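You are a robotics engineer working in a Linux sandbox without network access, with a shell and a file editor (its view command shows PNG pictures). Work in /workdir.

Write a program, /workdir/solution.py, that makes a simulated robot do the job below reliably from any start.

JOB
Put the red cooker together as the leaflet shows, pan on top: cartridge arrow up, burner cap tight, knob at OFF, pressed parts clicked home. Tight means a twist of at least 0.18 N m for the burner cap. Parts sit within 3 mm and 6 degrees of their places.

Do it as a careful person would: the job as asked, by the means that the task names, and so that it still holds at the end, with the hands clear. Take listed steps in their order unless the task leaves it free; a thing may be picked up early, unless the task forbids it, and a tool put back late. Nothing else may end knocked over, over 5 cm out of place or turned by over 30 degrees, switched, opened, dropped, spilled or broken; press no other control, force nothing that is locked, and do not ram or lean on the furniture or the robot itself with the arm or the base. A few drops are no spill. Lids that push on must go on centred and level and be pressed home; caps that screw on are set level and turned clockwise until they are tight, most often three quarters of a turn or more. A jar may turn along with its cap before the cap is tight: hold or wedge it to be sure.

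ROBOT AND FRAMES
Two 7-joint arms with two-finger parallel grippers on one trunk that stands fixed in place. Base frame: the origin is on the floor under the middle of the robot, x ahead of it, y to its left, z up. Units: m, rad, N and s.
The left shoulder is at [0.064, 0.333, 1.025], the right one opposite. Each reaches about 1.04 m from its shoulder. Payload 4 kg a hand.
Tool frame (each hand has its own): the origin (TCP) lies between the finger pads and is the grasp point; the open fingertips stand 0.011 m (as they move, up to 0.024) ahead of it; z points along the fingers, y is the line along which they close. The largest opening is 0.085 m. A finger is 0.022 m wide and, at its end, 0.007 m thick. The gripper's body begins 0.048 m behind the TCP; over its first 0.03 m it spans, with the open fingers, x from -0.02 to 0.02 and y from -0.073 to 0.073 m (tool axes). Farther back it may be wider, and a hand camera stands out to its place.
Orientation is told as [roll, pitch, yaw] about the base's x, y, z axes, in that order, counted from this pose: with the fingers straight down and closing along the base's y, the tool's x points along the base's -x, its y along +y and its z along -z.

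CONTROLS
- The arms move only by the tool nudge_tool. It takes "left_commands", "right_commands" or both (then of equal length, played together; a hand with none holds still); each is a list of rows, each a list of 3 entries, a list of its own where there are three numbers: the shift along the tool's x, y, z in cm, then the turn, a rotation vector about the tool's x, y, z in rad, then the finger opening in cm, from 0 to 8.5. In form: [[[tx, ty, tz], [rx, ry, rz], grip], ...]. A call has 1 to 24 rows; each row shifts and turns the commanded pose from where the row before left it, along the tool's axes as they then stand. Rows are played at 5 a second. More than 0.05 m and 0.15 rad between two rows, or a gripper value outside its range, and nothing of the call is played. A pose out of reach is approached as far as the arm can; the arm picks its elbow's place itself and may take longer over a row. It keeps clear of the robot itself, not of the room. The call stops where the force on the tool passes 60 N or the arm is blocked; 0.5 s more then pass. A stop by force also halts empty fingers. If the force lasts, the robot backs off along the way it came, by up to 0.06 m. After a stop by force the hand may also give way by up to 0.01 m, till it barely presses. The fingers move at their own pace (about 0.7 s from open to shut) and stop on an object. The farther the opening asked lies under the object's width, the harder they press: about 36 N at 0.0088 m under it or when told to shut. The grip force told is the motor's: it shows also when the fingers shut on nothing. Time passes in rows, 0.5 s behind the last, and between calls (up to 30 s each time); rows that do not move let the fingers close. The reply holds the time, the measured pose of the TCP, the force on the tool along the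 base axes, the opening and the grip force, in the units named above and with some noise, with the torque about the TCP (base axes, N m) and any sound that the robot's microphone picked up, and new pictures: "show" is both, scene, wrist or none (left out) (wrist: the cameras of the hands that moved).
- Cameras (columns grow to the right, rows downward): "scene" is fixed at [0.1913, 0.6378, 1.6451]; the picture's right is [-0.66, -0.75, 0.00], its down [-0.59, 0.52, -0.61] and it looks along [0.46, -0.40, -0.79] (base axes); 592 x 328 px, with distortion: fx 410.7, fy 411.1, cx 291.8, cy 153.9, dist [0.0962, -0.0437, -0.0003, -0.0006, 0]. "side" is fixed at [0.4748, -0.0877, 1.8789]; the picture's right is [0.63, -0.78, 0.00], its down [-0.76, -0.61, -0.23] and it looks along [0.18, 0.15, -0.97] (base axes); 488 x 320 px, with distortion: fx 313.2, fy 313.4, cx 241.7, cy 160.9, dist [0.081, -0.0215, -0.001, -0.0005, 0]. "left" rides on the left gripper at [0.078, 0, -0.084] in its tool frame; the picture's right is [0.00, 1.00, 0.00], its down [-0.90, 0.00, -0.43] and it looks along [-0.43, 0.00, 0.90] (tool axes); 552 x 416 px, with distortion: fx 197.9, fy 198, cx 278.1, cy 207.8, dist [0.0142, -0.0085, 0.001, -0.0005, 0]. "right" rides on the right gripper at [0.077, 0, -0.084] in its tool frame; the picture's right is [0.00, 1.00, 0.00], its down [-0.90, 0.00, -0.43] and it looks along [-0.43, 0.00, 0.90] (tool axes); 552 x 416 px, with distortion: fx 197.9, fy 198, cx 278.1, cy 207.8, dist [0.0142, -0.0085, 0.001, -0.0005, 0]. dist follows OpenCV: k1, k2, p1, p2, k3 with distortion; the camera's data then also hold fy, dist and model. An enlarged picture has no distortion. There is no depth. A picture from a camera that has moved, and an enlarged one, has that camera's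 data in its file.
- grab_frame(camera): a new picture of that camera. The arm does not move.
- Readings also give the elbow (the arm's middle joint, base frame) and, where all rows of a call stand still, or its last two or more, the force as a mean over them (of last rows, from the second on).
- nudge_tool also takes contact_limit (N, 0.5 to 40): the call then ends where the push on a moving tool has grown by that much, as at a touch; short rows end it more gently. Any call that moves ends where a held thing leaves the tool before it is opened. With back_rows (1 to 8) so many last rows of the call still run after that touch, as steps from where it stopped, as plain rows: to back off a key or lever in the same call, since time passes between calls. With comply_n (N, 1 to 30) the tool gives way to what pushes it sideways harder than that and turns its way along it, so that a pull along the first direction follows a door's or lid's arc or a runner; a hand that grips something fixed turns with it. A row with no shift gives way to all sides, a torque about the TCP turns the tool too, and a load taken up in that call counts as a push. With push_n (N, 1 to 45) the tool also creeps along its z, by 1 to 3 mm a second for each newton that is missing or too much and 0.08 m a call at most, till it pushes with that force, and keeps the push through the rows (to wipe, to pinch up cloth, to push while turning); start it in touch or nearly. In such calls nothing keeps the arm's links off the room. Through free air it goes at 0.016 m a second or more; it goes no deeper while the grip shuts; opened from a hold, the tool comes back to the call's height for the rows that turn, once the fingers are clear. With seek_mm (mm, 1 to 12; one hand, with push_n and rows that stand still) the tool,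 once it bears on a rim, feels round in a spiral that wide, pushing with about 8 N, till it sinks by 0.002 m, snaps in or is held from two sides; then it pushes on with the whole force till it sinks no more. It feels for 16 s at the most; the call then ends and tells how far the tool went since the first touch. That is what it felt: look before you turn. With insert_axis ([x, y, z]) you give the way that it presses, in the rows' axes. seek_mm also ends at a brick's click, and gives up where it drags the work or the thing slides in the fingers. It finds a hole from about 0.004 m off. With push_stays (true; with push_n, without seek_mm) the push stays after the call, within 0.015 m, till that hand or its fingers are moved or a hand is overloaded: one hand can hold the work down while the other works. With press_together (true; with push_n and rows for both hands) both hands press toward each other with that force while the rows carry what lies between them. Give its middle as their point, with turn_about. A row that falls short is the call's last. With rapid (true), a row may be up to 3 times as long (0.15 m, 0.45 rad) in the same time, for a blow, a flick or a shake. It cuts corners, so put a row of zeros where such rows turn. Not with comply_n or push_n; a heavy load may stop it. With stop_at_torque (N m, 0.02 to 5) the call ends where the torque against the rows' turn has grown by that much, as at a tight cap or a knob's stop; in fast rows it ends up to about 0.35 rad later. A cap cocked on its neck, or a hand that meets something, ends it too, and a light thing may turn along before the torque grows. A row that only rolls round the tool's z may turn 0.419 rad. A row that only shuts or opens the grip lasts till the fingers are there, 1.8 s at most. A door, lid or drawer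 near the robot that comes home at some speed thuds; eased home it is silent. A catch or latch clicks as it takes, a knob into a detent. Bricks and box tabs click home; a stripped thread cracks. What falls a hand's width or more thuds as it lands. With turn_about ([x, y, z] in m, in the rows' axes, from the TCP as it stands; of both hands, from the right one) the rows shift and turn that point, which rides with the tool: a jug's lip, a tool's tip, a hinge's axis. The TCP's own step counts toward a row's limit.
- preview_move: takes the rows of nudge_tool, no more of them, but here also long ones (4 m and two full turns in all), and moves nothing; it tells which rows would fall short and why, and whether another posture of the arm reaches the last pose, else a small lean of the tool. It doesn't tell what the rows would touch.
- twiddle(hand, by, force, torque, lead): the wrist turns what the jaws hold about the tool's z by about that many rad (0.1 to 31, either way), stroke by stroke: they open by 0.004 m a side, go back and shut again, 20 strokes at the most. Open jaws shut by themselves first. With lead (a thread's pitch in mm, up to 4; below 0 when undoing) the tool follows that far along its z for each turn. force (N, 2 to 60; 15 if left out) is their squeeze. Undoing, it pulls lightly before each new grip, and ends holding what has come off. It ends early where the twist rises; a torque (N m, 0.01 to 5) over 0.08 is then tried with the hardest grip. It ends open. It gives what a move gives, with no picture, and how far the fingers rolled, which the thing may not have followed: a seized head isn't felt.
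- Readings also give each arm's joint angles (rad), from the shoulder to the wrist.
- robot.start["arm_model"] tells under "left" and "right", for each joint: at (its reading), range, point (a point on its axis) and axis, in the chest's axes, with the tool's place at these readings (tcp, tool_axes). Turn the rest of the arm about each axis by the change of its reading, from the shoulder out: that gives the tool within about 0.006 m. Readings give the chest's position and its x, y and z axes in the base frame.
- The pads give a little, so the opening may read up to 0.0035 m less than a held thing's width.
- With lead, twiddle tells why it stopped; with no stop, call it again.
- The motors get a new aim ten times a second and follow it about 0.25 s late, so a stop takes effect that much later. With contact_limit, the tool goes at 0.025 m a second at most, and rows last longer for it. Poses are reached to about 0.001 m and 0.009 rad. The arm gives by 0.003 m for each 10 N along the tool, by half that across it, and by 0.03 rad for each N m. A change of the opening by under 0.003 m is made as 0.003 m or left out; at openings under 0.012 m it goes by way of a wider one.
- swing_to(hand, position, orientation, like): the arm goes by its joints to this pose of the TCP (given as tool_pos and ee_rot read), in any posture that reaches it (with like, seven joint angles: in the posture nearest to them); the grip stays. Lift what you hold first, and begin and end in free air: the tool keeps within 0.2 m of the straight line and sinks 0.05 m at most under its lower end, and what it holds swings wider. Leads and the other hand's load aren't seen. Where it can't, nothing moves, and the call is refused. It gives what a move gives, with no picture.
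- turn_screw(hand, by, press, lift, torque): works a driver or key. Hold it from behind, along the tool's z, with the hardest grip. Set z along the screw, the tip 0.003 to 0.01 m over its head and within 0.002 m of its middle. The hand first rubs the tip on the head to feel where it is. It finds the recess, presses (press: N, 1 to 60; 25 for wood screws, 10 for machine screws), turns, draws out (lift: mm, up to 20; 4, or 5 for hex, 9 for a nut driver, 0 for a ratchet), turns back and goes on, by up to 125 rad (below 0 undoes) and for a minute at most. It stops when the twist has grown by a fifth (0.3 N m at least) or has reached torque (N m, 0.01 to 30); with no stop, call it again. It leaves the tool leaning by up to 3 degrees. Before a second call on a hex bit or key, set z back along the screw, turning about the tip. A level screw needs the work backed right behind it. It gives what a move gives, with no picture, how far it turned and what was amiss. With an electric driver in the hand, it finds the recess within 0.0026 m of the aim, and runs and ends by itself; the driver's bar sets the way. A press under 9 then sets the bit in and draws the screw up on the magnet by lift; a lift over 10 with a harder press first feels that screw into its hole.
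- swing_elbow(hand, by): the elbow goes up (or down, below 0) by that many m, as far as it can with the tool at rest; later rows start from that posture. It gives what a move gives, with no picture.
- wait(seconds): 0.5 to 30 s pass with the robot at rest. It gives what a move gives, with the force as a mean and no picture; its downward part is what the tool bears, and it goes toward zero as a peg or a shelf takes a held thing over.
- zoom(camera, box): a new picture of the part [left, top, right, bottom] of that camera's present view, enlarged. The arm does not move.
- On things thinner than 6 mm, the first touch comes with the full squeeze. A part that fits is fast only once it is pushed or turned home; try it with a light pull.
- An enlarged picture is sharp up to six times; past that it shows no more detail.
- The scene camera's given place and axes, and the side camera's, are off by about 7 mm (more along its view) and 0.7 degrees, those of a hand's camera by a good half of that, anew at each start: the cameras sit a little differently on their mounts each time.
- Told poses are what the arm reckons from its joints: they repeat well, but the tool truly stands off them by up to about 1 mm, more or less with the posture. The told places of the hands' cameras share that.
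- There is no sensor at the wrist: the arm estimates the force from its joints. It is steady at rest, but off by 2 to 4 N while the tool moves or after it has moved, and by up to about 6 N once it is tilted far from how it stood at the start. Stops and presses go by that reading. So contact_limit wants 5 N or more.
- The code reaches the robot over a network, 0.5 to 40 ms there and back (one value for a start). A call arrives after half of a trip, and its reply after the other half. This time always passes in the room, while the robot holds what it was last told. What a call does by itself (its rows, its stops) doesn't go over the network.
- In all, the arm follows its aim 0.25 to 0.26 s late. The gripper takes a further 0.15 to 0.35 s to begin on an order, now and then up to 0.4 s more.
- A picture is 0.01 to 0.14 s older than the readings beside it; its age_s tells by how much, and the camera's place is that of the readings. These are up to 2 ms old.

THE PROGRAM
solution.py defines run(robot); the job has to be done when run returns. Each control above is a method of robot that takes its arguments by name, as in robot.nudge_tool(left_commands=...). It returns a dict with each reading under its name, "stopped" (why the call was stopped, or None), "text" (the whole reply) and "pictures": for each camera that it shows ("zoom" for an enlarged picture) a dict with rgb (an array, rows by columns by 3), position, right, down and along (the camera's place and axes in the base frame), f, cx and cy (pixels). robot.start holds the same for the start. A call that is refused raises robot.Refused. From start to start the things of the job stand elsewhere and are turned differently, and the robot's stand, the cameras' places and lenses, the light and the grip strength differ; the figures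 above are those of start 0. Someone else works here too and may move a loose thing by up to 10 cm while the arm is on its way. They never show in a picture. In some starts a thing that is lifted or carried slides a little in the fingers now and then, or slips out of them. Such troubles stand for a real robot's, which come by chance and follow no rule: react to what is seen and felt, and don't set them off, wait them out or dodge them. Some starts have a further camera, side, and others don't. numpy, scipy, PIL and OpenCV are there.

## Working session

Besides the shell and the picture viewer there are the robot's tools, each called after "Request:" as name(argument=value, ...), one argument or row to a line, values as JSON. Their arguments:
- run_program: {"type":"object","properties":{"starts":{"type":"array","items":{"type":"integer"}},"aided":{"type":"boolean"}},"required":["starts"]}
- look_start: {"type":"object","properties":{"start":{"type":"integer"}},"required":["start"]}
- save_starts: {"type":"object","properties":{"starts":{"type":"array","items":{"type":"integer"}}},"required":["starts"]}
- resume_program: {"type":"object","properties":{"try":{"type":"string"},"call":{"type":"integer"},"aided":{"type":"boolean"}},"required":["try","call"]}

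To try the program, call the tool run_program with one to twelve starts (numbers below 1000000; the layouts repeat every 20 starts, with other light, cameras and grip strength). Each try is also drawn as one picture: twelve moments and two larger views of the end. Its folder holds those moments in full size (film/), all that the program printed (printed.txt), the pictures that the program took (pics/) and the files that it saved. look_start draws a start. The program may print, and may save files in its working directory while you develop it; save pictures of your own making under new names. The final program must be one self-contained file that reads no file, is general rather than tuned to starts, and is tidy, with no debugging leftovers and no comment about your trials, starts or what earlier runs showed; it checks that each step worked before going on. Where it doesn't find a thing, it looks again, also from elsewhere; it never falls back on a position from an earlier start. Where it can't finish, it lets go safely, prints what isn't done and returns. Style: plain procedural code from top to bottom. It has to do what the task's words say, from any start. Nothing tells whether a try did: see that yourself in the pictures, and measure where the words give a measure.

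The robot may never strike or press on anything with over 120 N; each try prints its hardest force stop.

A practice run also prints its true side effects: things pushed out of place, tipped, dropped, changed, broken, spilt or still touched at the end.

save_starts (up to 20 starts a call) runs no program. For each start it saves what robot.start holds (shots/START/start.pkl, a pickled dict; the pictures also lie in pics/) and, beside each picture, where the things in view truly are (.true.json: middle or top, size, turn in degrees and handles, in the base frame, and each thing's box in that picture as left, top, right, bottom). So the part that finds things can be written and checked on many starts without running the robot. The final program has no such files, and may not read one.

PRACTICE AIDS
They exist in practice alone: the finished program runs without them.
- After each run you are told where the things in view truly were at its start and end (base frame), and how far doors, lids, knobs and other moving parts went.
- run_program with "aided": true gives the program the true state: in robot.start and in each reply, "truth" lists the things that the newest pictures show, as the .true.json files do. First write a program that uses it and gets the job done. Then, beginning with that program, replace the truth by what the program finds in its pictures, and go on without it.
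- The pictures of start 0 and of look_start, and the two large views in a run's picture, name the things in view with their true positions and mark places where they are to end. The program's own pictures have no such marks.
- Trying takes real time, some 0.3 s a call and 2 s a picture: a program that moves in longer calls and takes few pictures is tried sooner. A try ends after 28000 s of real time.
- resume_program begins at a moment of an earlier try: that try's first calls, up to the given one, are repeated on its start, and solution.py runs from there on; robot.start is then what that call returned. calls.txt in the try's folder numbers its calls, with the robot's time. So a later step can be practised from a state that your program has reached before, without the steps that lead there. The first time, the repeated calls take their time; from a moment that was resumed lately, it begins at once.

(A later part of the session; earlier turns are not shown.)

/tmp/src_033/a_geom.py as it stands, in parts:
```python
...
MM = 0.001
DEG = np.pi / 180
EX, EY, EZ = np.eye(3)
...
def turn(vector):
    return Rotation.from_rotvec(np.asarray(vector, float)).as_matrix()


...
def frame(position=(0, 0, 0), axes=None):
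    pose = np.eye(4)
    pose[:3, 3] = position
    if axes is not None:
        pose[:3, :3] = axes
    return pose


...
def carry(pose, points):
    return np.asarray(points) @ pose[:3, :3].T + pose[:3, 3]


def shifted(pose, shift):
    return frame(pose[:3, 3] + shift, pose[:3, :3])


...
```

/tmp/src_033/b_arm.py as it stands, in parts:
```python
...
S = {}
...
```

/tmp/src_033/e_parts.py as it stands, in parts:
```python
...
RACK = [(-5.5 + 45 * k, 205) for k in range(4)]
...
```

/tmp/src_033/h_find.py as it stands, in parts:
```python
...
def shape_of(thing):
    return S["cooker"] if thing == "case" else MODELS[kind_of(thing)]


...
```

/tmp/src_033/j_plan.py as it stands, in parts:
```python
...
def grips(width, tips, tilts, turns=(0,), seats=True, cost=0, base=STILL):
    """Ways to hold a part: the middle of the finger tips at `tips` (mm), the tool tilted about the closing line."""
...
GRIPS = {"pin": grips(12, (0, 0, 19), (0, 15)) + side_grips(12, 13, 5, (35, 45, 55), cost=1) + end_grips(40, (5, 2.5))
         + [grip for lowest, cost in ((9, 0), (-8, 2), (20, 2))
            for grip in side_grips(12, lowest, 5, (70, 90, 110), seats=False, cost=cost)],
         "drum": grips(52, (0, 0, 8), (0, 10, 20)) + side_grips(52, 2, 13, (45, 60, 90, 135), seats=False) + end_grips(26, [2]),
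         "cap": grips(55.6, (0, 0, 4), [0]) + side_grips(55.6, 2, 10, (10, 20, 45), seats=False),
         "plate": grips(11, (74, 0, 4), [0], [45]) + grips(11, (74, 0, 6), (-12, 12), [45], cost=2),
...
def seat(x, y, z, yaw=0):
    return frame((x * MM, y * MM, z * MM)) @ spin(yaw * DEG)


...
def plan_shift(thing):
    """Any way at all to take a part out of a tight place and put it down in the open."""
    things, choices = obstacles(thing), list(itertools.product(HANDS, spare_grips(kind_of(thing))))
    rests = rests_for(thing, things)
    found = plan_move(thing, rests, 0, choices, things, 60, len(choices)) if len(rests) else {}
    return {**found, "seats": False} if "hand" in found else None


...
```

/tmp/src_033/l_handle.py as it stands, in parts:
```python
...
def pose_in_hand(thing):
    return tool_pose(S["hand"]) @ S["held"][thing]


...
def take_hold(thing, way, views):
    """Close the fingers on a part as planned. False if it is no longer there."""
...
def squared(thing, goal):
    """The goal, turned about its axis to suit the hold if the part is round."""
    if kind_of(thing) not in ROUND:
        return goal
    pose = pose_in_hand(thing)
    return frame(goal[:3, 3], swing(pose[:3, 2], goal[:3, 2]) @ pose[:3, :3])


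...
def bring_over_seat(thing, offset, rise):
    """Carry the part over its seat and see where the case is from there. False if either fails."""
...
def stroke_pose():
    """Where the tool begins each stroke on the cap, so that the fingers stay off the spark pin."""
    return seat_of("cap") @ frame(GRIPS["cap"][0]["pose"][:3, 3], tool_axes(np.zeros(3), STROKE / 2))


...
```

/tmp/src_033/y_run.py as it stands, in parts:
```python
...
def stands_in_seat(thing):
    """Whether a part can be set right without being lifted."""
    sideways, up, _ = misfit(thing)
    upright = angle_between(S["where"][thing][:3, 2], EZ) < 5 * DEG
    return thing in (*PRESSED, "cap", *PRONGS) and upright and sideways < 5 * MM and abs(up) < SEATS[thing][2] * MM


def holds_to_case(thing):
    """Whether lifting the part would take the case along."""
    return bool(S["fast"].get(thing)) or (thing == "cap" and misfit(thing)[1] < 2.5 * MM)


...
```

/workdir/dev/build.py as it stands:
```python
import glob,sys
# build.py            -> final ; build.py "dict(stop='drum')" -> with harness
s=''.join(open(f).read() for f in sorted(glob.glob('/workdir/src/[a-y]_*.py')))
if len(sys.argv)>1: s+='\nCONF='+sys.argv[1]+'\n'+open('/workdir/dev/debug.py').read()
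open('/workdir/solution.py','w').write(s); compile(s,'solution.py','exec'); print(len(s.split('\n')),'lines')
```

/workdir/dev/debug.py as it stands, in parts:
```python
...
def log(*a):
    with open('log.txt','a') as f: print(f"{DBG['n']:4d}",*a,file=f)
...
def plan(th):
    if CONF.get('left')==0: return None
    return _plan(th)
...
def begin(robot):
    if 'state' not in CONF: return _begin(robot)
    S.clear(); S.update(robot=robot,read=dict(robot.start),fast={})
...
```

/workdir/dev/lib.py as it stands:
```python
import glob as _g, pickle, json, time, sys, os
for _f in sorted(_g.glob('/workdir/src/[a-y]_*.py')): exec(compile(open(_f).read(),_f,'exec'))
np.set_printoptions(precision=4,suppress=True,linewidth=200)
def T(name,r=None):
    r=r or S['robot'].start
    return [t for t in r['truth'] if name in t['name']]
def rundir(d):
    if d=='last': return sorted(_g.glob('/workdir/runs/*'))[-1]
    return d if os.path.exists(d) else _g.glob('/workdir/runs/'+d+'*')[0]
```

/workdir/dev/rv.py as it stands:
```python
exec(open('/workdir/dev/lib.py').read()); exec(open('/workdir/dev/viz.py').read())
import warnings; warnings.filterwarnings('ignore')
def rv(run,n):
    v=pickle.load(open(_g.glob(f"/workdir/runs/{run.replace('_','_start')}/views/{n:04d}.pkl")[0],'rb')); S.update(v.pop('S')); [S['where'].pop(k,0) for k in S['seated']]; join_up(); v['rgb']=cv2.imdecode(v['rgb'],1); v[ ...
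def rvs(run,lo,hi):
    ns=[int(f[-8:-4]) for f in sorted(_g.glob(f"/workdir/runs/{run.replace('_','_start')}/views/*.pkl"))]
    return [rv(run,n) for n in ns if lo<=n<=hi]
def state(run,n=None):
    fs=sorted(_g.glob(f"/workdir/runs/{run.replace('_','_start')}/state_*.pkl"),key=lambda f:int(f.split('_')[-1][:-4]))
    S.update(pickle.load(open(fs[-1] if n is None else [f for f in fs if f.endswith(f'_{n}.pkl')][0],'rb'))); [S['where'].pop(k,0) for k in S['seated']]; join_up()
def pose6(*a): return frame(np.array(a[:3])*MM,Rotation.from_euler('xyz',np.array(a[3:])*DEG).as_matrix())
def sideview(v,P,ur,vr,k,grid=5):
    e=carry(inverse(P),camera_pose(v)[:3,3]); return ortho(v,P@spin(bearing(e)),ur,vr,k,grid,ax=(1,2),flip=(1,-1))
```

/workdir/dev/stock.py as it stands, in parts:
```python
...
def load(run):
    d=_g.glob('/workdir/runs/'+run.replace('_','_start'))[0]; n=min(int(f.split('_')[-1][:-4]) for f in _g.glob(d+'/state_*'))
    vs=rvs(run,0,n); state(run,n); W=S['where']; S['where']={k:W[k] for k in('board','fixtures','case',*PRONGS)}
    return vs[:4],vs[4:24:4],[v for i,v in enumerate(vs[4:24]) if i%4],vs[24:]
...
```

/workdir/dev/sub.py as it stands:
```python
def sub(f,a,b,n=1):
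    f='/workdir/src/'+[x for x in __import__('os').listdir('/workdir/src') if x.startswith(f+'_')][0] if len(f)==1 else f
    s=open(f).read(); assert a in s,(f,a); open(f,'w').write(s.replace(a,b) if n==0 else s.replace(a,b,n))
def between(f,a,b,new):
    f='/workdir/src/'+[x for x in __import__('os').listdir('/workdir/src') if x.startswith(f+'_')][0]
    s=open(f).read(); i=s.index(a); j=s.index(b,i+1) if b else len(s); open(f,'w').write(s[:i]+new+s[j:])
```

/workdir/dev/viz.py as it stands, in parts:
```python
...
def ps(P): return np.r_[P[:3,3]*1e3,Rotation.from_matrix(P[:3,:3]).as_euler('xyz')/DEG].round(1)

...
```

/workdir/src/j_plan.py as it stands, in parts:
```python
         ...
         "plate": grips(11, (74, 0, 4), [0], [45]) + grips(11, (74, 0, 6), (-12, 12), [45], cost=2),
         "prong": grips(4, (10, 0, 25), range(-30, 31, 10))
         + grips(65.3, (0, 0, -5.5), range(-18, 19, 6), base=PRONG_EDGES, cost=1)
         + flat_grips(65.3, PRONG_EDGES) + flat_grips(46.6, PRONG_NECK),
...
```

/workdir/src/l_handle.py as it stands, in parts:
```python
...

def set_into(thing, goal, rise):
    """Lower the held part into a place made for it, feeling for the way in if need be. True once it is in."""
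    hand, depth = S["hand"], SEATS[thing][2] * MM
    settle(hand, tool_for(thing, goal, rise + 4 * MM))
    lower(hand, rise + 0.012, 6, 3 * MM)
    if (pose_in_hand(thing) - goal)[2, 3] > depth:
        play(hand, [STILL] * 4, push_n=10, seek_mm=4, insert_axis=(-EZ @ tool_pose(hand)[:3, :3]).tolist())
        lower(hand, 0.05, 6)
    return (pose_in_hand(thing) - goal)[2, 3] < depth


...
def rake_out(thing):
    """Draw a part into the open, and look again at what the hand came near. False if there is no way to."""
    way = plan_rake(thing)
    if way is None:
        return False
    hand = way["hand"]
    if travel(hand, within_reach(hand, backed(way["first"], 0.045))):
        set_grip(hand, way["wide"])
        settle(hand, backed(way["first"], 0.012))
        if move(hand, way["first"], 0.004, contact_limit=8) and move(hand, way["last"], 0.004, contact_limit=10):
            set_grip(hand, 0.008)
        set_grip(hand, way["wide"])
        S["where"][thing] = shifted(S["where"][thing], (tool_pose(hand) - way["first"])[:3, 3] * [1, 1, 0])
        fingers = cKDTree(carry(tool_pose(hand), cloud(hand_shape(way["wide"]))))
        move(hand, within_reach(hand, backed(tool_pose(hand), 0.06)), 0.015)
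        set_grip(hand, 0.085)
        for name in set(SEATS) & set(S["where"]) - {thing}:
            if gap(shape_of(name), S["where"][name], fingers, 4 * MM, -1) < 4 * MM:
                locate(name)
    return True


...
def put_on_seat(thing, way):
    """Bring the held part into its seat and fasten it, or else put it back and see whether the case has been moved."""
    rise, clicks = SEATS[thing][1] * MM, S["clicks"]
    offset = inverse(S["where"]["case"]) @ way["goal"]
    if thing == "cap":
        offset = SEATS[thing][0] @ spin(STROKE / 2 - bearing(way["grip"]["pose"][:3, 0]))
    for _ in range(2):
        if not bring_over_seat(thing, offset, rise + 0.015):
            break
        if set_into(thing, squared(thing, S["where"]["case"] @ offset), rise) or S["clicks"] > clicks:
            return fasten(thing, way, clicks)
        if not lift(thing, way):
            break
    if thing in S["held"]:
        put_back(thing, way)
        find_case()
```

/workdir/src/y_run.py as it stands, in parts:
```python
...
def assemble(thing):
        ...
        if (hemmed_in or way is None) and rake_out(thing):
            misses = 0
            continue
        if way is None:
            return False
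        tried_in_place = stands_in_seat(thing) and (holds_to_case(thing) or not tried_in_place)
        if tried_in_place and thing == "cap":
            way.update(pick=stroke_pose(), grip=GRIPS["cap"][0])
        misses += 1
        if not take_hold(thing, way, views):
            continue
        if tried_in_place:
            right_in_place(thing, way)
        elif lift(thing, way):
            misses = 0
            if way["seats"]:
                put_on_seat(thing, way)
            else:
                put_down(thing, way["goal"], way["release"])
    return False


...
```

```bash
cd /workdir && python3 - <<'E'
import glob,re,collections,numpy as np
N=collections.Counter(); out=collections.defaultdict(list); H=[]
for f in sorted(glob.glob('/workdir/runs/03[013]_*/log.txt')+glob.glob('/workdir/runs/02[679]_*/log.txt')):
    s=f.split('start')[1][:3]; seek=None; L=open(f).read().split('\n')
    for i,l in enumerate(L):
        m=re.match(r' *\d+ +took (\w+)',l)
        if m: th=m[1]; N[th]+=1
        if 'seek_mm' in l:
            m=re.search(r'touch: \[([^\]]*)',l); v=[round(float(x)*1e3,1) for x in m[1].split(',') if re.match(r' ?-?\d\.\d+$',x)] if m else None
            if not(f.split('/')[3][:3]=='033' and s in('300','312','316','317') and th=='prong'): out[th].append((s,v))
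    h=[l for l in L if 'best hood' in l]
    if h and f.split('/')[3][:2]=='03': H.append([float(x) for x in h[-1].split('|case')[1].split()[:6]])
for k in N: print(k,N[k],' '.join(f'{s}:{v}' for s,v in out[k]).replace(', ',','))
H=np.array(H); print(H[:,:3].mean(0),H[:,:3].std(0),H[:,:2].min(0),H[:,:2].max(0))
E
```

```text
pin 94 241:[-3.0,-1.7,-1.9] 275:[-1.2,1.1,-7.0] 300:[-0.4,-0.3,-1.0]
drum 51 251:[0.0,0.5,-0.6]
cap 58 
plate 50 
prong 255 247:[-0.2,0.0,-7.9] 247:[-0.7,0.8,-0.1] 247:[-0.4,-0.1,-7.7] 251:[-0.3,0.6,-0.3] 251:[-1.4,2.8,-3.0] 255:[-0.1,-0.8,-7.6] 269:[2.7,-8.3,-10.2] 308:[-1.4,-0.1,-1.1] 308:[5.3,7.4,-0.2] 314:[0.2,3.5,-12.0]
cartridge 54 245:[-2.4,-1.8,-12.3] 291:[-2.9,-2.3,-12.7]
hood 88 248:[-2.5,-4.7,-1.4] 248:[-3.6,4.0,-3.0] 247:[0.8,-1.8,-5.6] 275:[1.1,1.3,-5.4] 287:[-2.0,1.9,-6.0] 291:[0.2,-0.9,-5.6] 314:[0.4,-4.8,-7.3] 312:[-2.9,-5.1,-21.4] 316:[-0.3,2.7,-5.6] 316:[1.9,1.3,-6.1]
lever 121 253:[-0.5,0.6,-9.7] 287:[0.1,0.2,-9.1] 301:[2.9,2.0,-12.8] 305:[0.2,0.0,0.3] 321:[2.2,3.4,-12.8]
knob 76 252:[-2.0,0.4,-11.4] 254:[-0.3,0.7,-0.3] 275:[-2.3,0.5,-11.4] 292:[0.5,0.1,-8.0] 312:[-1.6,0.0,-8.6] 317:[-1.6,0.0,0.4]
pan 62 251:[-3.2,2.8,-2.4] 251:[-3.5,1.0,-1.0] 251:[-3.8,-1.5,-1.0] 251:[-3.0,0.1,-1.7] 251:[5.7,1.9,-5.6] 251:[8.5,5.0,-12.5] 251:[1.6,5.9,-5.0]
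[ 18.025      -94.55833333  40.10416667] [0.55094616 0.65696059 0.35763012] [ 16.6 -95.6] [ 19.2 -92.8]
```

```bash
cd /workdir && python3 - <<'E'
exec(open('dev/sub.py').read())
sub('j','''         "prong": grips(4, (10, 0, 25), range(-30, 31, 10))
''','''         "prong": grips(4, (10, 0, 25), range(-30, 31, 10)) + grips(4, (8, 0, 28), (-60, -45, 45, 60), seats=False, cost=3)
''')
sub('l','''def set_into(thing, goal, rise):
    """Lower the held part into a place made for it, feeling for the way in if need be. True once it is in."""''',
'''def set_into(thing, goal, rise, feel=True):
    """Lower the held part into a place made for it; with `feel`, feel for the way in if need be. True once it is in."""''')
sub('l','''    if (pose_in_hand(thing) - goal)[2, 3] > depth:
''','''    if feel and (pose_in_hand(thing) - goal)[2, 3] > depth:
''')
sub('l','''    for _ in range(2):
        if not bring_over_seat(thing, offset, rise + 0.015):
            break
        if set_into(thing, squared(thing, S["where"]["case"] @ offset), rise) or S["clicks"] > clicks:''',
'''    # Feeling for the hood's way in may shift the cartridge under it, so it gets a second look first.
    for feel in [False] * (thing == "hood") + [True, True]:
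        if not bring_over_seat(thing, offset, rise + 0.015):
            break
        if set_into(thing, squared(thing, S["where"]["case"] @ offset), rise, feel) or S["clicks"] > clicks:''')
sub('y','''        if way is None:
            return False
        tried_in_place = stands_in_seat(thing) and (holds_to_case(thing) or not tried_in_place)
        if tried_in_place and thing == "cap":
            way.update(pick=stroke_pose(), grip=GRIPS["cap"][0])
        misses += 1
        if not take_hold(thing, way, views):
''','''        misses += 1
        if way is None:
            continue
        tried_in_place = stands_in_seat(thing) and (holds_to_case(thing) or not tried_in_place)
        if tried_in_place and thing == "cap":
            way.update(pick=stroke_pose(), grip=GRIPS["cap"][0])
        if not take_hold(thing, way, views):
''')
E
python3 - <<'E'
exec(open('/workdir/dev/rv.py').read())
import types
begin(types.SimpleNamespace(start=pickle.load(open('/workdir/shots/0/start.pkl','rb'))))
state('033_300',297); print(ps(S['where']['prong 2']))
t=time.time(); w=plan('prong 2'); print(w and (w['hand'],w['cost'],w['seats'],ps(w['goal']),ps(w['pick'])),time.time()-t)
P=S['where']['prong 2']
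for dz in (0,8):
  for ang in (20,45,70,90,110,-20,-45,-70,-90,-110):
    B=S['where']['board']@seat(*RACK[1],0,-90); m=shape_of('prong')['middle']
    Q=B@frame(m,turn(EY*ang*DEG))@frame(-m); Q=shifted(Q,EZ*(B[2,3]+dz*MM+2*MM-carry(Q,shape_of('prong')['corners'])[:,2].min())); S['where']['prong 2']=Q
    w=plan('prong 2') or plan_shift('prong 2'); print(dz,ang,w and (w['hand'],round(w['cost'],1),w['seats'],round(w['grip']['width']*1e3)),end=' | ')
E
```

```text
[ 731.4  284.1  784.9 -146.2   89.2  -57.7]
('left', np.float64(10.281645507939857), False, array([718.8, 427.7, 751.3,   0. ,   0. , -60. ]), array([ 732.3,  324.1,  797. , -179.5,  -30.7,  -91.8])) 2.421534776687622
0 20 ('left', np.float64(0.1), True, 4) | 0 45 ('left', np.float64(0.8), True, 4) | 0 70 ('left', np.float64(9.8), False, 4) | 0 90 ('left', np.float64(10.3), False, 4) | 0 110 None | 0 -20 ('left', np.float64(0.1), True, 4) | 0 -45 ('left', np.float64(0.5), True, 4) | 0 -70 ('left', np.float64(1.6), True, 4) | 0 -90 ('left', np.float64(3.4), True, 4) | 0 -110 ('left', np.float64(11.2), False, 4) | 8 20 ('left', np.float64(0.1), True, 4) | 8 45 ('left', np.float64(0.5), True, 4) | 8 70 ('left', np.float64(2.5), True, 4) | 8 90 ('left', np.float64(10.3), False, 4) | 8 110 ('left', np.float64(16.1), False, 4) | 8 -20 ('left', np.float64(0.1), True, 4) | 8 -45 ('left', np.float64(0.5), True, 4) | 8 -70 ('left', np.float64(1.6), True, 4) | 8 -90 ('left', np.float64(3.4), True, 4) | 8 -110 ('left', np.float64(11.2), False, 4) | 
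```

```bash
cd /workdir && python3 dev/build.py "dict(state='/workdir/runs/033_start300/state_297.pkl',stop='prong 3')" && sed -n 295,299p runs/033_start300/calls.txt | cut -c1-120
```

```text
2069 lines
295 630.8 s zoom
296 634.9 s nudge_tool
297 634.9 s zoom
298 655.0 s nudge_tool
299 656.2 s nudge_tool
```

Request:
resume_program(
  try="033_start300",
  call=297,
)

```text
start 300: the program ran to its end; ended at 841 s after 111 calls; force stops 0; side effects: none; picture: runs/034_start300/film.png
truly, at the start (base frame, m): red cooker case middle [0.69, 0.113, 0.794], turned -91.0 degrees; burner drum middle [0.609, 0.588, 0.762], turned -18.0 degrees; square drip plate middle [0.792, 0.514, 0.759], turned 5.0 degrees; pan prong middle [0.823, 0.322, 0.777], turned -91.0 degrees; pan prong middle [0.778, 0.323, 0.777], turned -91.0 degrees; pan prong middle [0.733, 0.323, 0.777], turned -91.0 degrees; pan prong middle [0.688, 0.324, 0.777], turned -91.0 degrees; short orange cartridge middle [0.601, -0.143, 0.786], turned 179.0 degrees; cartridge hood middle [0.779, -0.125, 0.783], turned -97.0 degrees; little custard pan middle [0.716, -0.272, 0.801], turned 179.0 degrees; spark pin middle [0.533, 0.073, 0.758], turned -138.0 degrees; burner cap middle [0.585, 0.455, 0.76], turned -91.0 degrees; pointer knob middle [0.569, 0.38, 0.766], turned -41.0 degrees; lever grip middle [0.493, 0.235, 0.749], turned -134.0 degrees
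truly, at the end (base frame, m): red cooker case middle [0.689, 0.114, 0.794], turned -90.0 degrees; burner drum middle [0.689, 0.169, 0.811], turned -122.0 degrees; square drip plate middle [0.689, 0.168, 0.809], turned -90.0 degrees; pan prong middle [0.823, 0.322, 0.777], turned -91.0 degrees; pan prong middle [0.778, 0.323, 0.777], turned -91.0 degrees; pan prong middle [0.642, 0.12, 0.83], turned -135.0 degrees; pan prong middle [0.737, 0.121, 0.83], turned -45.0 degrees; short orange cartridge middle [0.601, -0.143, 0.786], turned 179.0 degrees; cartridge hood middle [0.779, -0.125, 0.783], turned -97.0 degrees; little custard pan middle [0.716, -0.272, 0.801], turned 179.0 degrees; spark pin middle [0.653, 0.169, 0.812], turned -179.0 degrees; burner cap middle [0.69, 0.169, 0.832], turned -41.0 degrees; pointer knob middle [0.569, 0.38, 0.766], turned -41.0 degrees; lever grip middle [0.493, 0.235, 0.749], turned -134.0 degrees; cooker board middle [0.69, 0.118, 0.763], turned -91.0 degrees; cooker leaflet middle [1.009, 0.114, 0.873], turned -85.0 degrees
[]
```

```bash
cd /workdir; grep -v "nudge_tool" runs/034_start300/log.txt | sed 's/  */ /g' | cut -c1-140 | tail -50
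```

```text
 302 best prong 2 730.9 286.0 780.2 -14.8 88.1 73.9 |case 41.8 171.8 29.0 -14.8 88.1 74.0 0.53 1s pic 1
 302 best prong 2 730.8 283.9 777.6 -26.9 88.9 61.5 |case 41.7 169.6 26.4 -27.0 88.9 61.6 0.55 7s pic 2
 302 PLAN prong 2 ('left', 'rest 718.8 427.7 751.3 0.0 0.0 -60.0', 'cost 10.3', 'tilt 60', 'w 4/20/20', 'lean 29') 1s
 310 took prong 2 True w 3.9 t=661
 312 hold prong 2 True w 3.9 shift [-0.4 0.1 -1.3] turn [0.4 4.8 0. ] 0.23 0.51 pic 3
 315 hold prong 2 True w 3.9 shift [ 0.2 -0.1 -0.2] turn [-0.1 0.2 -0.1] 0.41 0.52 pic 4
 321 NOTE into prong 2 False [-0.8 0.2 9.2]
 328 best prong 2 719.2 441.5 754.9 93.4 -0.5 125.6 |case 29.7 327.2 3.7 93.4 -0.5 125.8 0.33 1s pic 5
 328 best prong 2 725.1 428.6 759.3 7.4 -54.6 -61.0 |case 35.7 314.3 8.1 7.4 -54.6 -60.8 0.31 7s pic 6
 332 spot prong 2 746.4 479.8 753.0 90.1 0.6 -54.5 [0.41, 0.33, 0.28] 0.78 3s
 336 best prong 2 746.5 481.4 751.5 90.0 -1.0 -54.4 |case 56.9 367.2 0.3 90.0 -1.0 -54.3 0.65 1s pic 7
 336 PLAN prong 2 ('left', 'rest 718.8 452.7 753.3 90.0 0.0 0.0', 'cost 17.2', 'tilt 90', 'w 65/81/81', 'lean 1') 4s
 344 took prong 2 True w 65.5 t=746
 346 hold prong 2 True w 65.5 shift [ 0.1 0. -0.3] turn [0.4 0.1 0.6] 0.56 0.56 pic 8
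 348 hold prong 2 True w 65.5 shift [-0. 0.1 0. ] turn [ 0.2 -0.1 0.1] 0.61 0.61 pic 9
 350 NOTE into prong 2 True [ 0.5 0.1 -0.8]
 357 best prong 2 719.1 453.3 753.1 89.8 0.2 -0.1 |case 29.6 339.0 1.9 89.8 0.2 0.0 0.70 1s pic 10
 357 PLAN prong 2 ('left', 'rest 718.8 427.7 751.3 0.0 0.0 30.0', 'cost 9.2', 'tilt 45', 'w 47/63/63', 'lean 45') 2s
 365 took prong 2 True w 46.4 t=779
 367 hold prong 2 True w 46.4 shift [-0.1 0.1 0.2] turn [ 0.6 -0.1 -1.1] 0.57 0.59 pic 11
 369 hold prong 2 True w 46.4 shift [-0.2 -0. 0.5] turn [0.1 0.2 0.1] 0.55 0.63 pic 12
 373 NOTE into prong 2 True [-0.2 0.1 0.3]
 380 best prong 2 717.5 429.0 751.0 -0.0 0.2 30.9 |case 28.1 314.7 -0.2 -0.0 0.2 31.1 0.66 1s pic 13
 380 PLAN prong 2 ('left', 'seat', 'cost 0.0', 'tilt 0', 'w 4/20/20', 'lean 0') 0s
 388 took prong 2 True w 3.9 t=813
 390 hold prong 2 True w 3.9 shift [-0.8 0. 0.3] turn [-0.1 -0.3 -0. ] 0.48 0.51 pic 14
 393 hold prong 2 True w 3.9 shift [ 0.2 -0. -0.1] turn [0.2 0.1 0.1] 0.49 0.51 pic 15
 395 case True moved 1.5 -0.5 0.6 0.0 0.0 0.7 to [690.2 113.9 751.8] 0.49 pic 16
 399 NOTE into prong 2 True [-0.3 -0.2 -1.1]
 399 NOTE fastened prong 2 None -1.1
 408 best prong 2 640.9 119.8 804.6 0.1 -0.4 -134.7 |case -49.2 6.4 52.8 0.1 -0.4 -135.3 0.74 1s pic 17
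 408 case True moved -1.7 0.0 -0.5 -0.0 0.0 -0.8 to [688.5 113.9 751.3] 0.63 pic 18
 408 home? prong 2 True [1.7 0.1 0.9]
 408 ===== prong 2 True call 408 t=841 real 1092
 408 END real 1092 cpu 40 mem 190
```

```bash
cd /workdir && rm -rf /tmp/src_035; cp -r src /tmp/src_035; python3 dev/build.py && python3 -m pyflakes solution.py 2>&1 | head; awk 'length>130' solution.py | wc -l
```

```text
1944 lines
python3.13: No module named pyflakes
0
```

Request:
run_program(
  starts=[340,341,342,343,344,345,346,347],
)

```text
start 340: the program ran to its end; ended at 1035 s after 543 calls; force stops 0; side effects: none; picture: runs/035_start340/film.png
truly, at the start (base frame, m): red cooker case middle [0.69, 0.113, 0.794], turned -91.0 degrees; burner drum middle [0.609, 0.588, 0.762], turned -18.0 degrees; square drip plate middle [0.792, 0.514, 0.759], turned 5.0 degrees; pan prong middle [0.823, 0.322, 0.777], turned -91.0 degrees; pan prong middle [0.778, 0.323, 0.777], turned -91.0 degrees; pan prong middle [0.733, 0.323, 0.777], turned -91.0 degrees; pan prong middle [0.688, 0.324, 0.777], turned -91.0 degrees; short orange cartridge middle [0.601, -0.143, 0.786], turned 179.0 degrees; cartridge hood middle [0.779, -0.125, 0.783], turned -97.0 degrees; little custard pan middle [0.716, -0.272, 0.801], turned 179.0 degrees; spark pin middle [0.533, 0.073, 0.758], turned -138.0 degrees; burner cap middle [0.585, 0.455, 0.76], turned -91.0 degrees; pointer knob middle [0.569, 0.38, 0.766], turned -41.0 degrees; lever grip middle [0.493, 0.235, 0.749], turned -134.0 degrees
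truly, at the end (base frame, m): red cooker case middle [0.689, 0.114, 0.794], turned -90.0 degrees; burner drum middle [0.69, 0.169, 0.811], turned -154.0 degrees; square drip plate middle [0.69, 0.169, 0.809], turned 0.0 degrees; pan prong middle [0.643, 0.216, 0.83], turned 135.0 degrees; pan prong middle [0.736, 0.216, 0.83], turned 45.0 degrees; pan prong middle [0.643, 0.122, 0.83], turned -135.0 degrees; pan prong middle [0.737, 0.122, 0.83], turned -45.0 degrees; short orange cartridge middle [0.707, 0.019, 0.8], turned 90.0 degrees; cartridge hood middle [0.706, 0.02, 0.823], turned -91.0 degrees; little custard pan middle [0.671, 0.22, 0.899], turned 109.0 degrees; spark pin middle [0.653, 0.169, 0.812], turned 170.0 degrees; burner cap middle [0.689, 0.169, 0.832], turned -23.0 degrees; pointer knob middle [0.611, -0.003, 0.828], turned -90.0 degrees; lever grip middle [0.609, 0.049, 0.826], turned -106.0 degrees
The cooker is put together.

start 341: the program ran to its end; ended at 1134 s after 606 calls; force stops 0; side effects: none; picture: runs/035_start341/film.png
truly, at the start (base frame, m): red cooker case middle [0.685, 0.075, 0.794], turned -90.0 degrees; burner drum middle [0.566, 0.539, 0.765], turned 87.0 degrees; square drip plate middle [0.749, 0.5, 0.759], turned -17.0 degrees; pan prong middle [0.815, 0.286, 0.777], turned -90.0 degrees; pan prong middle [0.77, 0.286, 0.777], turned -90.0 degrees; pan prong middle [0.725, 0.286, 0.777], turned -90.0 degrees; pan prong middle [0.68, 0.286, 0.777], turned -90.0 degrees; short orange cartridge middle [0.599, -0.183, 0.786], turned 180.0 degrees; cartridge hood middle [0.76, -0.165, 0.783], turned 90.0 degrees; little custard pan middle [0.734, -0.424, 0.78], turned -161.0 degrees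; spark pin middle [0.503, 0.008, 0.749], turned -169.0 degrees; burner cap middle [0.575, 0.415, 0.76], turned -90.0 degrees; pointer knob middle [0.492, 0.346, 0.756], turned 83.0 degrees; lever grip middle [0.585, 0.267, 0.761], turned -33.0 degrees
truly, at the end (base frame, m): red cooker case middle [0.685, 0.075, 0.794], turned -90.0 degrees; burner drum middle [0.686, 0.129, 0.811], turned 34.0 degrees; square drip plate middle [0.686, 0.13, 0.809], turned -90.0 degrees; pan prong middle [0.639, 0.177, 0.83], turned 135.0 degrees; pan prong middle [0.734, 0.177, 0.83], turned 45.0 degrees; pan prong middle [0.639, 0.082, 0.83], turned -135.0 degrees; pan prong middle [0.734, 0.082, 0.83], turned -45.0 degrees; short orange cartridge middle [0.704, -0.02, 0.8], turned 90.0 degrees; cartridge hood middle [0.703, -0.019, 0.823], turned -90.0 degrees; little custard pan middle [0.668, 0.181, 0.899], turned 110.0 degrees; spark pin middle [0.649, 0.13, 0.812], turned 164.0 degrees; burner cap middle [0.685, 0.13, 0.832], turned -92.0 degrees; pointer knob middle [0.608, -0.042, 0.828], turned -90.0 degrees; lever grip middle [0.606, 0.01, 0.826], turned 46.0 degrees
The cooker is put together.

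start 342: the program ran to its end; ended at 1010 s after 545 calls; force stops 0; side effects: none; picture: runs/035_start342/film.png
truly, at the start (base frame, m): red cooker case middle [0.695, 0.084, 0.794], turned -90.0 degrees; burner drum middle [0.614, 0.536, 0.765], turned -172.0 degrees; square drip plate middle [0.758, 0.449, 0.759], turned -90.0 degrees; pan prong middle [0.827, 0.294, 0.777], turned -90.0 degrees; pan prong middle [0.782, 0.294, 0.777], turned -90.0 degrees; pan prong middle [0.737, 0.295, 0.777], turned -90.0 degrees; pan prong middle [0.692, 0.295, 0.777], turned -90.0 degrees; short orange cartridge middle [0.608, -0.173, 0.786], turned 180.0 degrees; cartridge hood middle [0.768, -0.157, 0.783], turned 90.0 degrees; little custard pan middle [0.726, -0.406, 0.781], turned -5.0 degrees; spark pin middle [0.516, 0.235, 0.75], turned -113.0 degrees; burner cap middle [0.53, 0.452, 0.759], turned 41.0 degrees; pointer knob middle [0.535, 0.333, 0.766], turned -79.0 degrees; lever grip middle [0.522, 0.184, 0.752], turned 89.0 degrees; cooker board middle [0.695, 0.089, 0.763], turned -90.0 degrees
truly, at the end (base frame, m): red cooker case middle [0.695, 0.084, 0.794], turned -90.0 degrees; burner drum middle [0.695, 0.139, 0.811], turned 155.0 degrees; square drip plate middle [0.695, 0.14, 0.809], turned -90.0 degrees; pan prong middle [0.648, 0.187, 0.83], turned 135.0 degrees; pan prong middle [0.743, 0.187, 0.83], turned 45.0 degrees; pan prong middle [0.649, 0.092, 0.83], turned -135.0 degrees; pan prong middle [0.742, 0.092, 0.83], turned -45.0 degrees; short orange cartridge middle [0.714, -0.011, 0.8], turned 90.0 degrees; cartridge hood middle [0.713, -0.01, 0.823], turned -90.0 degrees; little custard pan middle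 [0.675, 0.189, 0.899], turned 109.0 degrees; spark pin middle [0.659, 0.139, 0.812], turned -99.0 degrees; burner cap middle [0.696, 0.139, 0.832], turned 131.0 degrees; pointer knob middle [0.618, -0.032, 0.828], turned -91.0 degrees; lever grip middle [0.616, 0.02, 0.826], turned 102.0 degrees
The cooker is put together.

start 343: the program ran to its end; ended at 1263 s after 657 calls; force stops 0; side effects: none; picture: runs/035_start343/film.png
truly, at the start (base frame, m): red cooker case middle [0.685, 0.075, 0.794], turned -90.0 degrees; burner drum middle [0.531, 0.528, 0.765], turned -173.0 degrees; square drip plate middle [0.725, 0.481, 0.759], turned 102.0 degrees; pan prong middle [0.815, 0.286, 0.777], turned -90.0 degrees; pan prong middle [0.77, 0.286, 0.777], turned -90.0 degrees; pan prong middle [0.725, 0.286, 0.777], turned -90.0 degrees; pan prong middle [0.68, 0.286, 0.777], turned -90.0 degrees; short orange cartridge middle [0.599, -0.183, 0.786], turned 180.0 degrees; cartridge hood middle [0.76, -0.165, 0.783], turned 90.0 degrees; little custard pan middle [0.716, -0.31, 0.801], turned 180.0 degrees; spark pin middle [0.634, 0.341, 0.758], turned -149.0 degrees; burner cap middle [0.551, 0.409, 0.76], turned 11.0 degrees; pointer knob middle [0.56, 0.34, 0.766], turned -40.0 degrees; lever grip middle [0.505, 0.304, 0.749], turned -66.0 degrees; cooker board middle [0.685, 0.08, 0.763], turned -90.0 degrees
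truly, at the end (base frame, m): red cooker case middle [0.683, 0.075, 0.794], turned -90.0 degrees; burner drum middle [0.682, 0.129, 0.811], turned -154.0 degrees; square drip plate middle [0.683, 0.13, 0.809], turned 90.0 degrees; pan prong middle [0.635, 0.177, 0.83], turned 135.0 degrees; pan prong middle [0.73, 0.177, 0.83], turned 45.0 degrees; pan prong middle [0.635, 0.082, 0.83], turned -135.0 degrees; pan prong middle [0.73, 0.082, 0.83], turned -45.0 degrees; short orange cartridge middle [0.7, -0.02, 0.8], turned 90.0 degrees; cartridge hood middle [0.699, -0.021, 0.823], turned -90.0 degrees; little custard pan middle [0.663, 0.181, 0.899], turned 110.0 degrees; spark pin middle [0.646, 0.13, 0.812], turned -54.0 degrees; burner cap middle [0.683, 0.13, 0.832], turned 4.0 degrees; pointer knob middle [0.606, -0.042, 0.828], turned -90.0 degrees; lever grip middle [0.604, 0.01, 0.826], turned 174.0 degrees
The cooker is put together.

start 344: the program ran to its end; ended at 1158 s after 646 calls; force stops 0; side effects: none; picture: runs/035_start344/film.png
truly, at the start (base frame, m): red cooker case middle [0.682, 0.11, 0.794], turned -92.0 degrees; burner drum middle [0.552, 0.527, 0.765], turned -146.0 degrees; square drip plate middle [0.751, 0.491, 0.759], turned -17.0 degrees; pan prong middle [0.819, 0.317, 0.777], turned -92.0 degrees; pan prong middle [0.774, 0.318, 0.777], turned -92.0 degrees; pan prong middle [0.729, 0.32, 0.777], turned -92.0 degrees; pan prong middle [0.684, 0.321, 0.777], turned -92.0 degrees; short orange cartridge middle [0.588, -0.145, 0.786], turned 178.0 degrees; cartridge hood middle [0.749, -0.132, 0.783], turned 88.0 degrees; little custard pan middle [0.823, -0.326, 0.801], turned -17.0 degrees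; spark pin middle [0.65, 0.334, 0.758], turned 164.0 degrees; burner cap middle [0.55, 0.436, 0.76], turned -106.0 degrees; pointer knob middle [0.505, 0.304, 0.759], turned -110.0 degrees; lever grip middle [0.58, 0.336, 0.761], turned 173.0 degrees; cooker board middle [0.682, 0.115, 0.763], turned -92.0 degrees
truly, at the end (base frame, m): red cooker case middle [0.681, 0.112, 0.794], turned -91.0 degrees; burner drum middle [0.683, 0.167, 0.811], turned -141.0 degrees; square drip plate middle [0.682, 0.167, 0.809], turned 0.0 degrees; pan prong middle [0.635, 0.215, 0.83], turned 135.0 degrees; pan prong middle [0.729, 0.214, 0.83], turned 45.0 degrees; pan prong middle [0.634, 0.121, 0.83], turned -135.0 degrees; pan prong middle [0.729, 0.12, 0.83], turned -45.0 degrees; short orange cartridge middle [0.699, 0.017, 0.8], turned 89.0 degrees; cartridge hood middle [0.698, 0.018, 0.823], turned -91.0 degrees; little custard pan middle [0.665, 0.217, 0.899], turned 109.0 degrees; spark pin middle [0.646, 0.168, 0.813], turned 13.0 degrees; burner cap middle [0.682, 0.167, 0.832], turned -67.0 degrees; pointer knob middle [0.602, -0.004, 0.828], turned -91.0 degrees; lever grip middle [0.601, 0.048, 0.826], turned 56.0 degrees
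The cooker is put together.

start 345: the program ran to its end; ended at 1280 s after 688 calls; force stops 0; side effects: none; picture: runs/035_start345/film.png
truly, at the start (base frame, m): red cooker case middle [0.685, 0.073, 0.794], turned -90.0 degrees; burner drum middle [0.596, 0.484, 0.765], turned -37.0 degrees; square drip plate middle [0.747, 0.438, 0.759], turned -90.0 degrees; pan prong middle [0.816, 0.283, 0.777], turned -90.0 degrees; pan prong middle [0.771, 0.284, 0.777], turned -90.0 degrees; pan prong middle [0.726, 0.284, 0.777], turned -90.0 degrees; pan prong middle [0.681, 0.284, 0.777], turned -90.0 degrees; short orange cartridge middle [0.598, -0.184, 0.786], turned 180.0 degrees; cartridge hood middle [0.758, -0.167, 0.783], turned 90.0 degrees; little custard pan middle [0.653, -0.343, 0.801], turned 178.0 degrees; spark pin middle [0.613, 0.251, 0.758], turned -129.0 degrees; burner cap middle [0.598, 0.402, 0.76], turned -93.0 degrees; pointer knob middle [0.648, 0.297, 0.766], turned -176.0 degrees; lever grip middle [0.591, 0.326, 0.761], turned -151.0 degrees; cooker board middle [0.685, 0.078, 0.763], turned -90.0 degrees
truly, at the end (base frame, m): red cooker case middle [0.685, 0.073, 0.794], turned -90.0 degrees; burner drum middle [0.686, 0.128, 0.811], turned -73.0 degrees; square drip plate middle [0.686, 0.128, 0.809], turned -90.0 degrees; pan prong middle [0.64, 0.175, 0.83], turned 135.0 degrees; pan prong middle [0.734, 0.175, 0.83], turned 44.0 degrees; pan prong middle [0.639, 0.081, 0.83], turned -136.0 degrees; pan prong middle [0.734, 0.08, 0.83], turned -46.0 degrees; short orange cartridge middle [0.703, -0.022, 0.8], turned 90.0 degrees; cartridge hood middle [0.703, -0.02, 0.823], turned -90.0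 degrees; little custard pan middle [0.603, -0.439, 0.787], turned 113.0 degrees; spark pin middle [0.648, 0.128, 0.812], turned -132.0 degrees; burner cap middle [0.685, 0.128, 0.832], turned -113.0 degrees; pointer knob middle [0.607, -0.044, 0.828], turned -90.0 degrees; lever grip middle [0.605, 0.008, 0.826], turned -169.0 degrees
Not done: pan

start 346: the program ran to its end; ended at 1250 s after 697 calls; force stops 0; side effects: none; picture: runs/035_start346/film.png
truly, at the start (base frame, m): red cooker case middle [0.691, 0.08, 0.794], turned -91.0 degrees; burner drum middle [0.521, 0.566, 0.759], turned 30.0 degrees; square drip plate middle [0.771, 0.514, 0.759], turned -158.0 degrees; pan prong middle [0.823, 0.29, 0.777], turned -91.0 degrees; pan prong middle [0.778, 0.29, 0.777], turned -91.0 degrees; pan prong middle [0.733, 0.291, 0.777], turned -91.0 degrees; pan prong middle [0.688, 0.291, 0.777], turned -91.0 degrees; short orange cartridge middle [0.603, -0.177, 0.786], turned 179.0 degrees; cartridge hood middle [0.764, -0.161, 0.783], turned 89.0 degrees; little custard pan middle [0.756, -0.374, 0.801], turned -73.0 degrees; spark pin middle [0.846, 0.268, 0.758], turned 144.0 degrees; burner cap middle [0.584, 0.421, 0.76], turned -91.0 degrees; pointer knob middle [0.512, 0.235, 0.76], turned -148.0 degrees; lever grip middle [0.516, 0.081, 0.749], turned -91.0 degrees
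truly, at the end (base frame, m): red cooker case middle [0.69, 0.08, 0.794], turned -90.0 degrees; burner drum middle [0.691, 0.135, 0.811], turned -90.0 degrees; square drip plate middle [0.69, 0.135, 0.809], turned -180.0 degrees; pan prong middle [0.642, 0.182, 0.83], turned 135.0 degrees; pan prong middle [0.737, 0.182, 0.83], turned 45.0 degrees; pan prong middle [0.643, 0.087, 0.83], turned -135.0 degrees; pan prong middle [0.738, 0.087, 0.83], turned -45.0 degrees; short orange cartridge middle [0.707, -0.015, 0.8], turned 90.0 degrees; cartridge hood middle [0.707, -0.015, 0.823], turned -90.0 degrees; little custard pan middle [0.672, 0.185, 0.899], turned 110.0 degrees; spark pin middle [0.654, 0.135, 0.812], turned -69.0 degrees; burner cap middle [0.69, 0.135, 0.832], turned -86.0 degrees; pointer knob middle [0.613, -0.036, 0.828], turned -90.0 degrees; lever grip middle [0.611, 0.016, 0.826], turned -146.0 degrees
The cooker is put together.

start 347: the program ran to its end; ended at 1117 s after 607 calls; force stops 0; side effects: none; picture: runs/035_start347/film.png
truly, at the start (base frame, m): red cooker case middle [0.689, 0.042, 0.794], turned -90.0 degrees; burner drum middle [0.565, 0.499, 0.765], turned 64.0 degrees; square drip plate middle [0.766, 0.458, 0.759], turned -144.0 degrees; pan prong middle [0.818, 0.253, 0.777], turned -90.0 degrees; pan prong middle [0.773, 0.253, 0.777], turned -90.0 degrees; pan prong middle [0.728, 0.253, 0.777], turned -90.0 degrees; pan prong middle [0.683, 0.253, 0.777], turned -90.0 degrees; short orange cartridge middle [0.604, -0.216, 0.786], turned -180.0 degrees; cartridge hood middle [0.762, -0.215, 0.783], turned 71.0 degrees; little custard pan middle [0.737, -0.401, 0.801], turned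 15.0 degrees; spark pin middle [0.624, 0.269, 0.758], turned -91.0 degrees; burner cap middle [0.534, 0.383, 0.76], turned 39.0 degrees; pointer knob middle [0.489, 0.247, 0.756], turned 97.0 degrees; lever grip middle [0.645, 0.231, 0.761], turned 155.0 degrees
truly, at the end (base frame, m): red cooker case middle [0.689, 0.041, 0.794], turned -90.0 degrees; burner drum middle [0.689, 0.096, 0.811], turned 105.0 degrees; square drip plate middle [0.69, 0.096, 0.809], turned -180.0 degrees; pan prong middle [0.642, 0.142, 0.83], turned 135.0 degrees; pan prong middle [0.737, 0.143, 0.83], turned 45.0 degrees; pan prong middle [0.642, 0.048, 0.83], turned -135.0 degrees; pan prong middle [0.737, 0.048, 0.83], turned -45.0 degrees; short orange cartridge middle [0.708, -0.054, 0.8], turned 90.0 degrees; cartridge hood middle [0.708, -0.052, 0.823], turned -89.0 degrees; little custard pan middle [0.671, 0.146, 0.899], turned 110.0 degrees; spark pin middle [0.652, 0.096, 0.812], turned -123.0 degrees; burner cap middle [0.689, 0.096, 0.832], turned 20.0 degrees; pointer knob middle [0.612, -0.076, 0.828], turned -90.0 degrees; lever grip middle [0.61, -0.024, 0.826], turned -39.0 degrees
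The cooker is put together.
```

```bash
cd /workdir; ls runs/035_start345 runs/035_start345/film; ls runs/035_start345/pics | grep png | tail -70 | tr '\n' ' '; tail -150 runs/035_start345/calls.txt | awk '{printf "%s:%s ",$1,substr($4,1,1)}'
```

```text
runs/035_start345:
calls.txt
film
film.png
pics
printed.txt
solution.py

runs/035_start345/film:
00_0s.png
01_51s.png
02_103s.png
03_160s.png
04_226s.png
05_292s.png
06_426s.png
07_530s.png
08_734s.png
09_1009s.png
10_1124s.png
11_1280s.png
623_zoom.png 625_zoom.png 627_zoom.png 630_zoom.png 632_zoom.png 634_zoom.png 636_zoom.png 638_zoom.png 640_zoom.png 642_zoom.png 645_zoom.png 646_zoom.png 647_zoom.png 648_zoom.png 651_zoom.png 652_zoom.png 653_zoom.png 654_zoom.png 657_zoom.png 658_zoom.png 659_zoom.png 660_zoom.png 662_zoom.png 663_zoom.png 664_zoom.png 665_zoom.png 667_zoom.png 668_zoom.png 669_zoom.png 670_zoom.png 672_zoom.png 674_zoom.png 676_zoom.png 678_zoom.png 680_zoom.png 682_zoom.png 684_zoom.png 686_zoom.png 690_zoom.png 691_zoom.png 692_zoom.png 693_zoom.png 695_zoom.png 696_zoom.png 697_zoom.png 698_zoom.png 701_zoom.png 702_zoom.png 703_zoom.png 704_zoom.png 706_zoom.png 707_zoom.png 708_zoom.png 709_zoom.png 711_zoom.png 712_zoom.png 713_zoom.png 714_zoom.png 716_zoom.png 718_zoom.png 720_zoom.png 722_zoom.png 724_zoom.png 726_zoom.png 729_zoom.png 731_zoom.png 733_zoom.png 735_zoom.png 737_zoom.png 739_zoom.png 539:z 540:n 541:z 542:n 543:n 544:z 545:z 546:z 547:z 548:n 549:z 550:z 551:z 552:z 553:n 554:n 555:z 556:z 557:z 558:z 559:n 560:z 561:z 562:z 563:z 564:n 565:z 566:z 567:z 568:z 569:n 570:z 571:n 572:z 573:n 574:z 575:n 576:z 577:n 578:z 579:n 580:n 581:z 582:n 583:z 584:n 585:z 586:n 587:z 588:n 589:z 590:n 591:z 592:n 593:z 594:n 595:n 596:z 597:z 598:z 599:z 600:n 601:z 602:z 603:z 604:z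 605:n 606:n 607:z 608:z 609:z 610:z 611:n 612:z 613:z 614:z 615:z 616:n 617:z 618:z 619:z 620:z 621:n 622:z 623:n 624:z 625:n 626:z 627:n 628:z 629:n 630:z 631:n 632:z 633:n 634:z 635:n 636:z 637:n 638:n 639:z 640:z 641:z 642:z 643:n 644:z 645:z 646:z 647:z 648:n 649:n 650:z 651:z 652:z 653:z 654:n 655:z 656:z 657:z 658:z 659:n 660:z 661:z 662:z 663:z 664:n 665:z 666:n 667:z 668:n 669:z 670:n 671:z 672:n 673:z 674:n 675:z 676:n 677:z 678:n 679:z 680:n 681:z 682:n 683:z 684:n 685:z 686:n 687:z 688:n 
```

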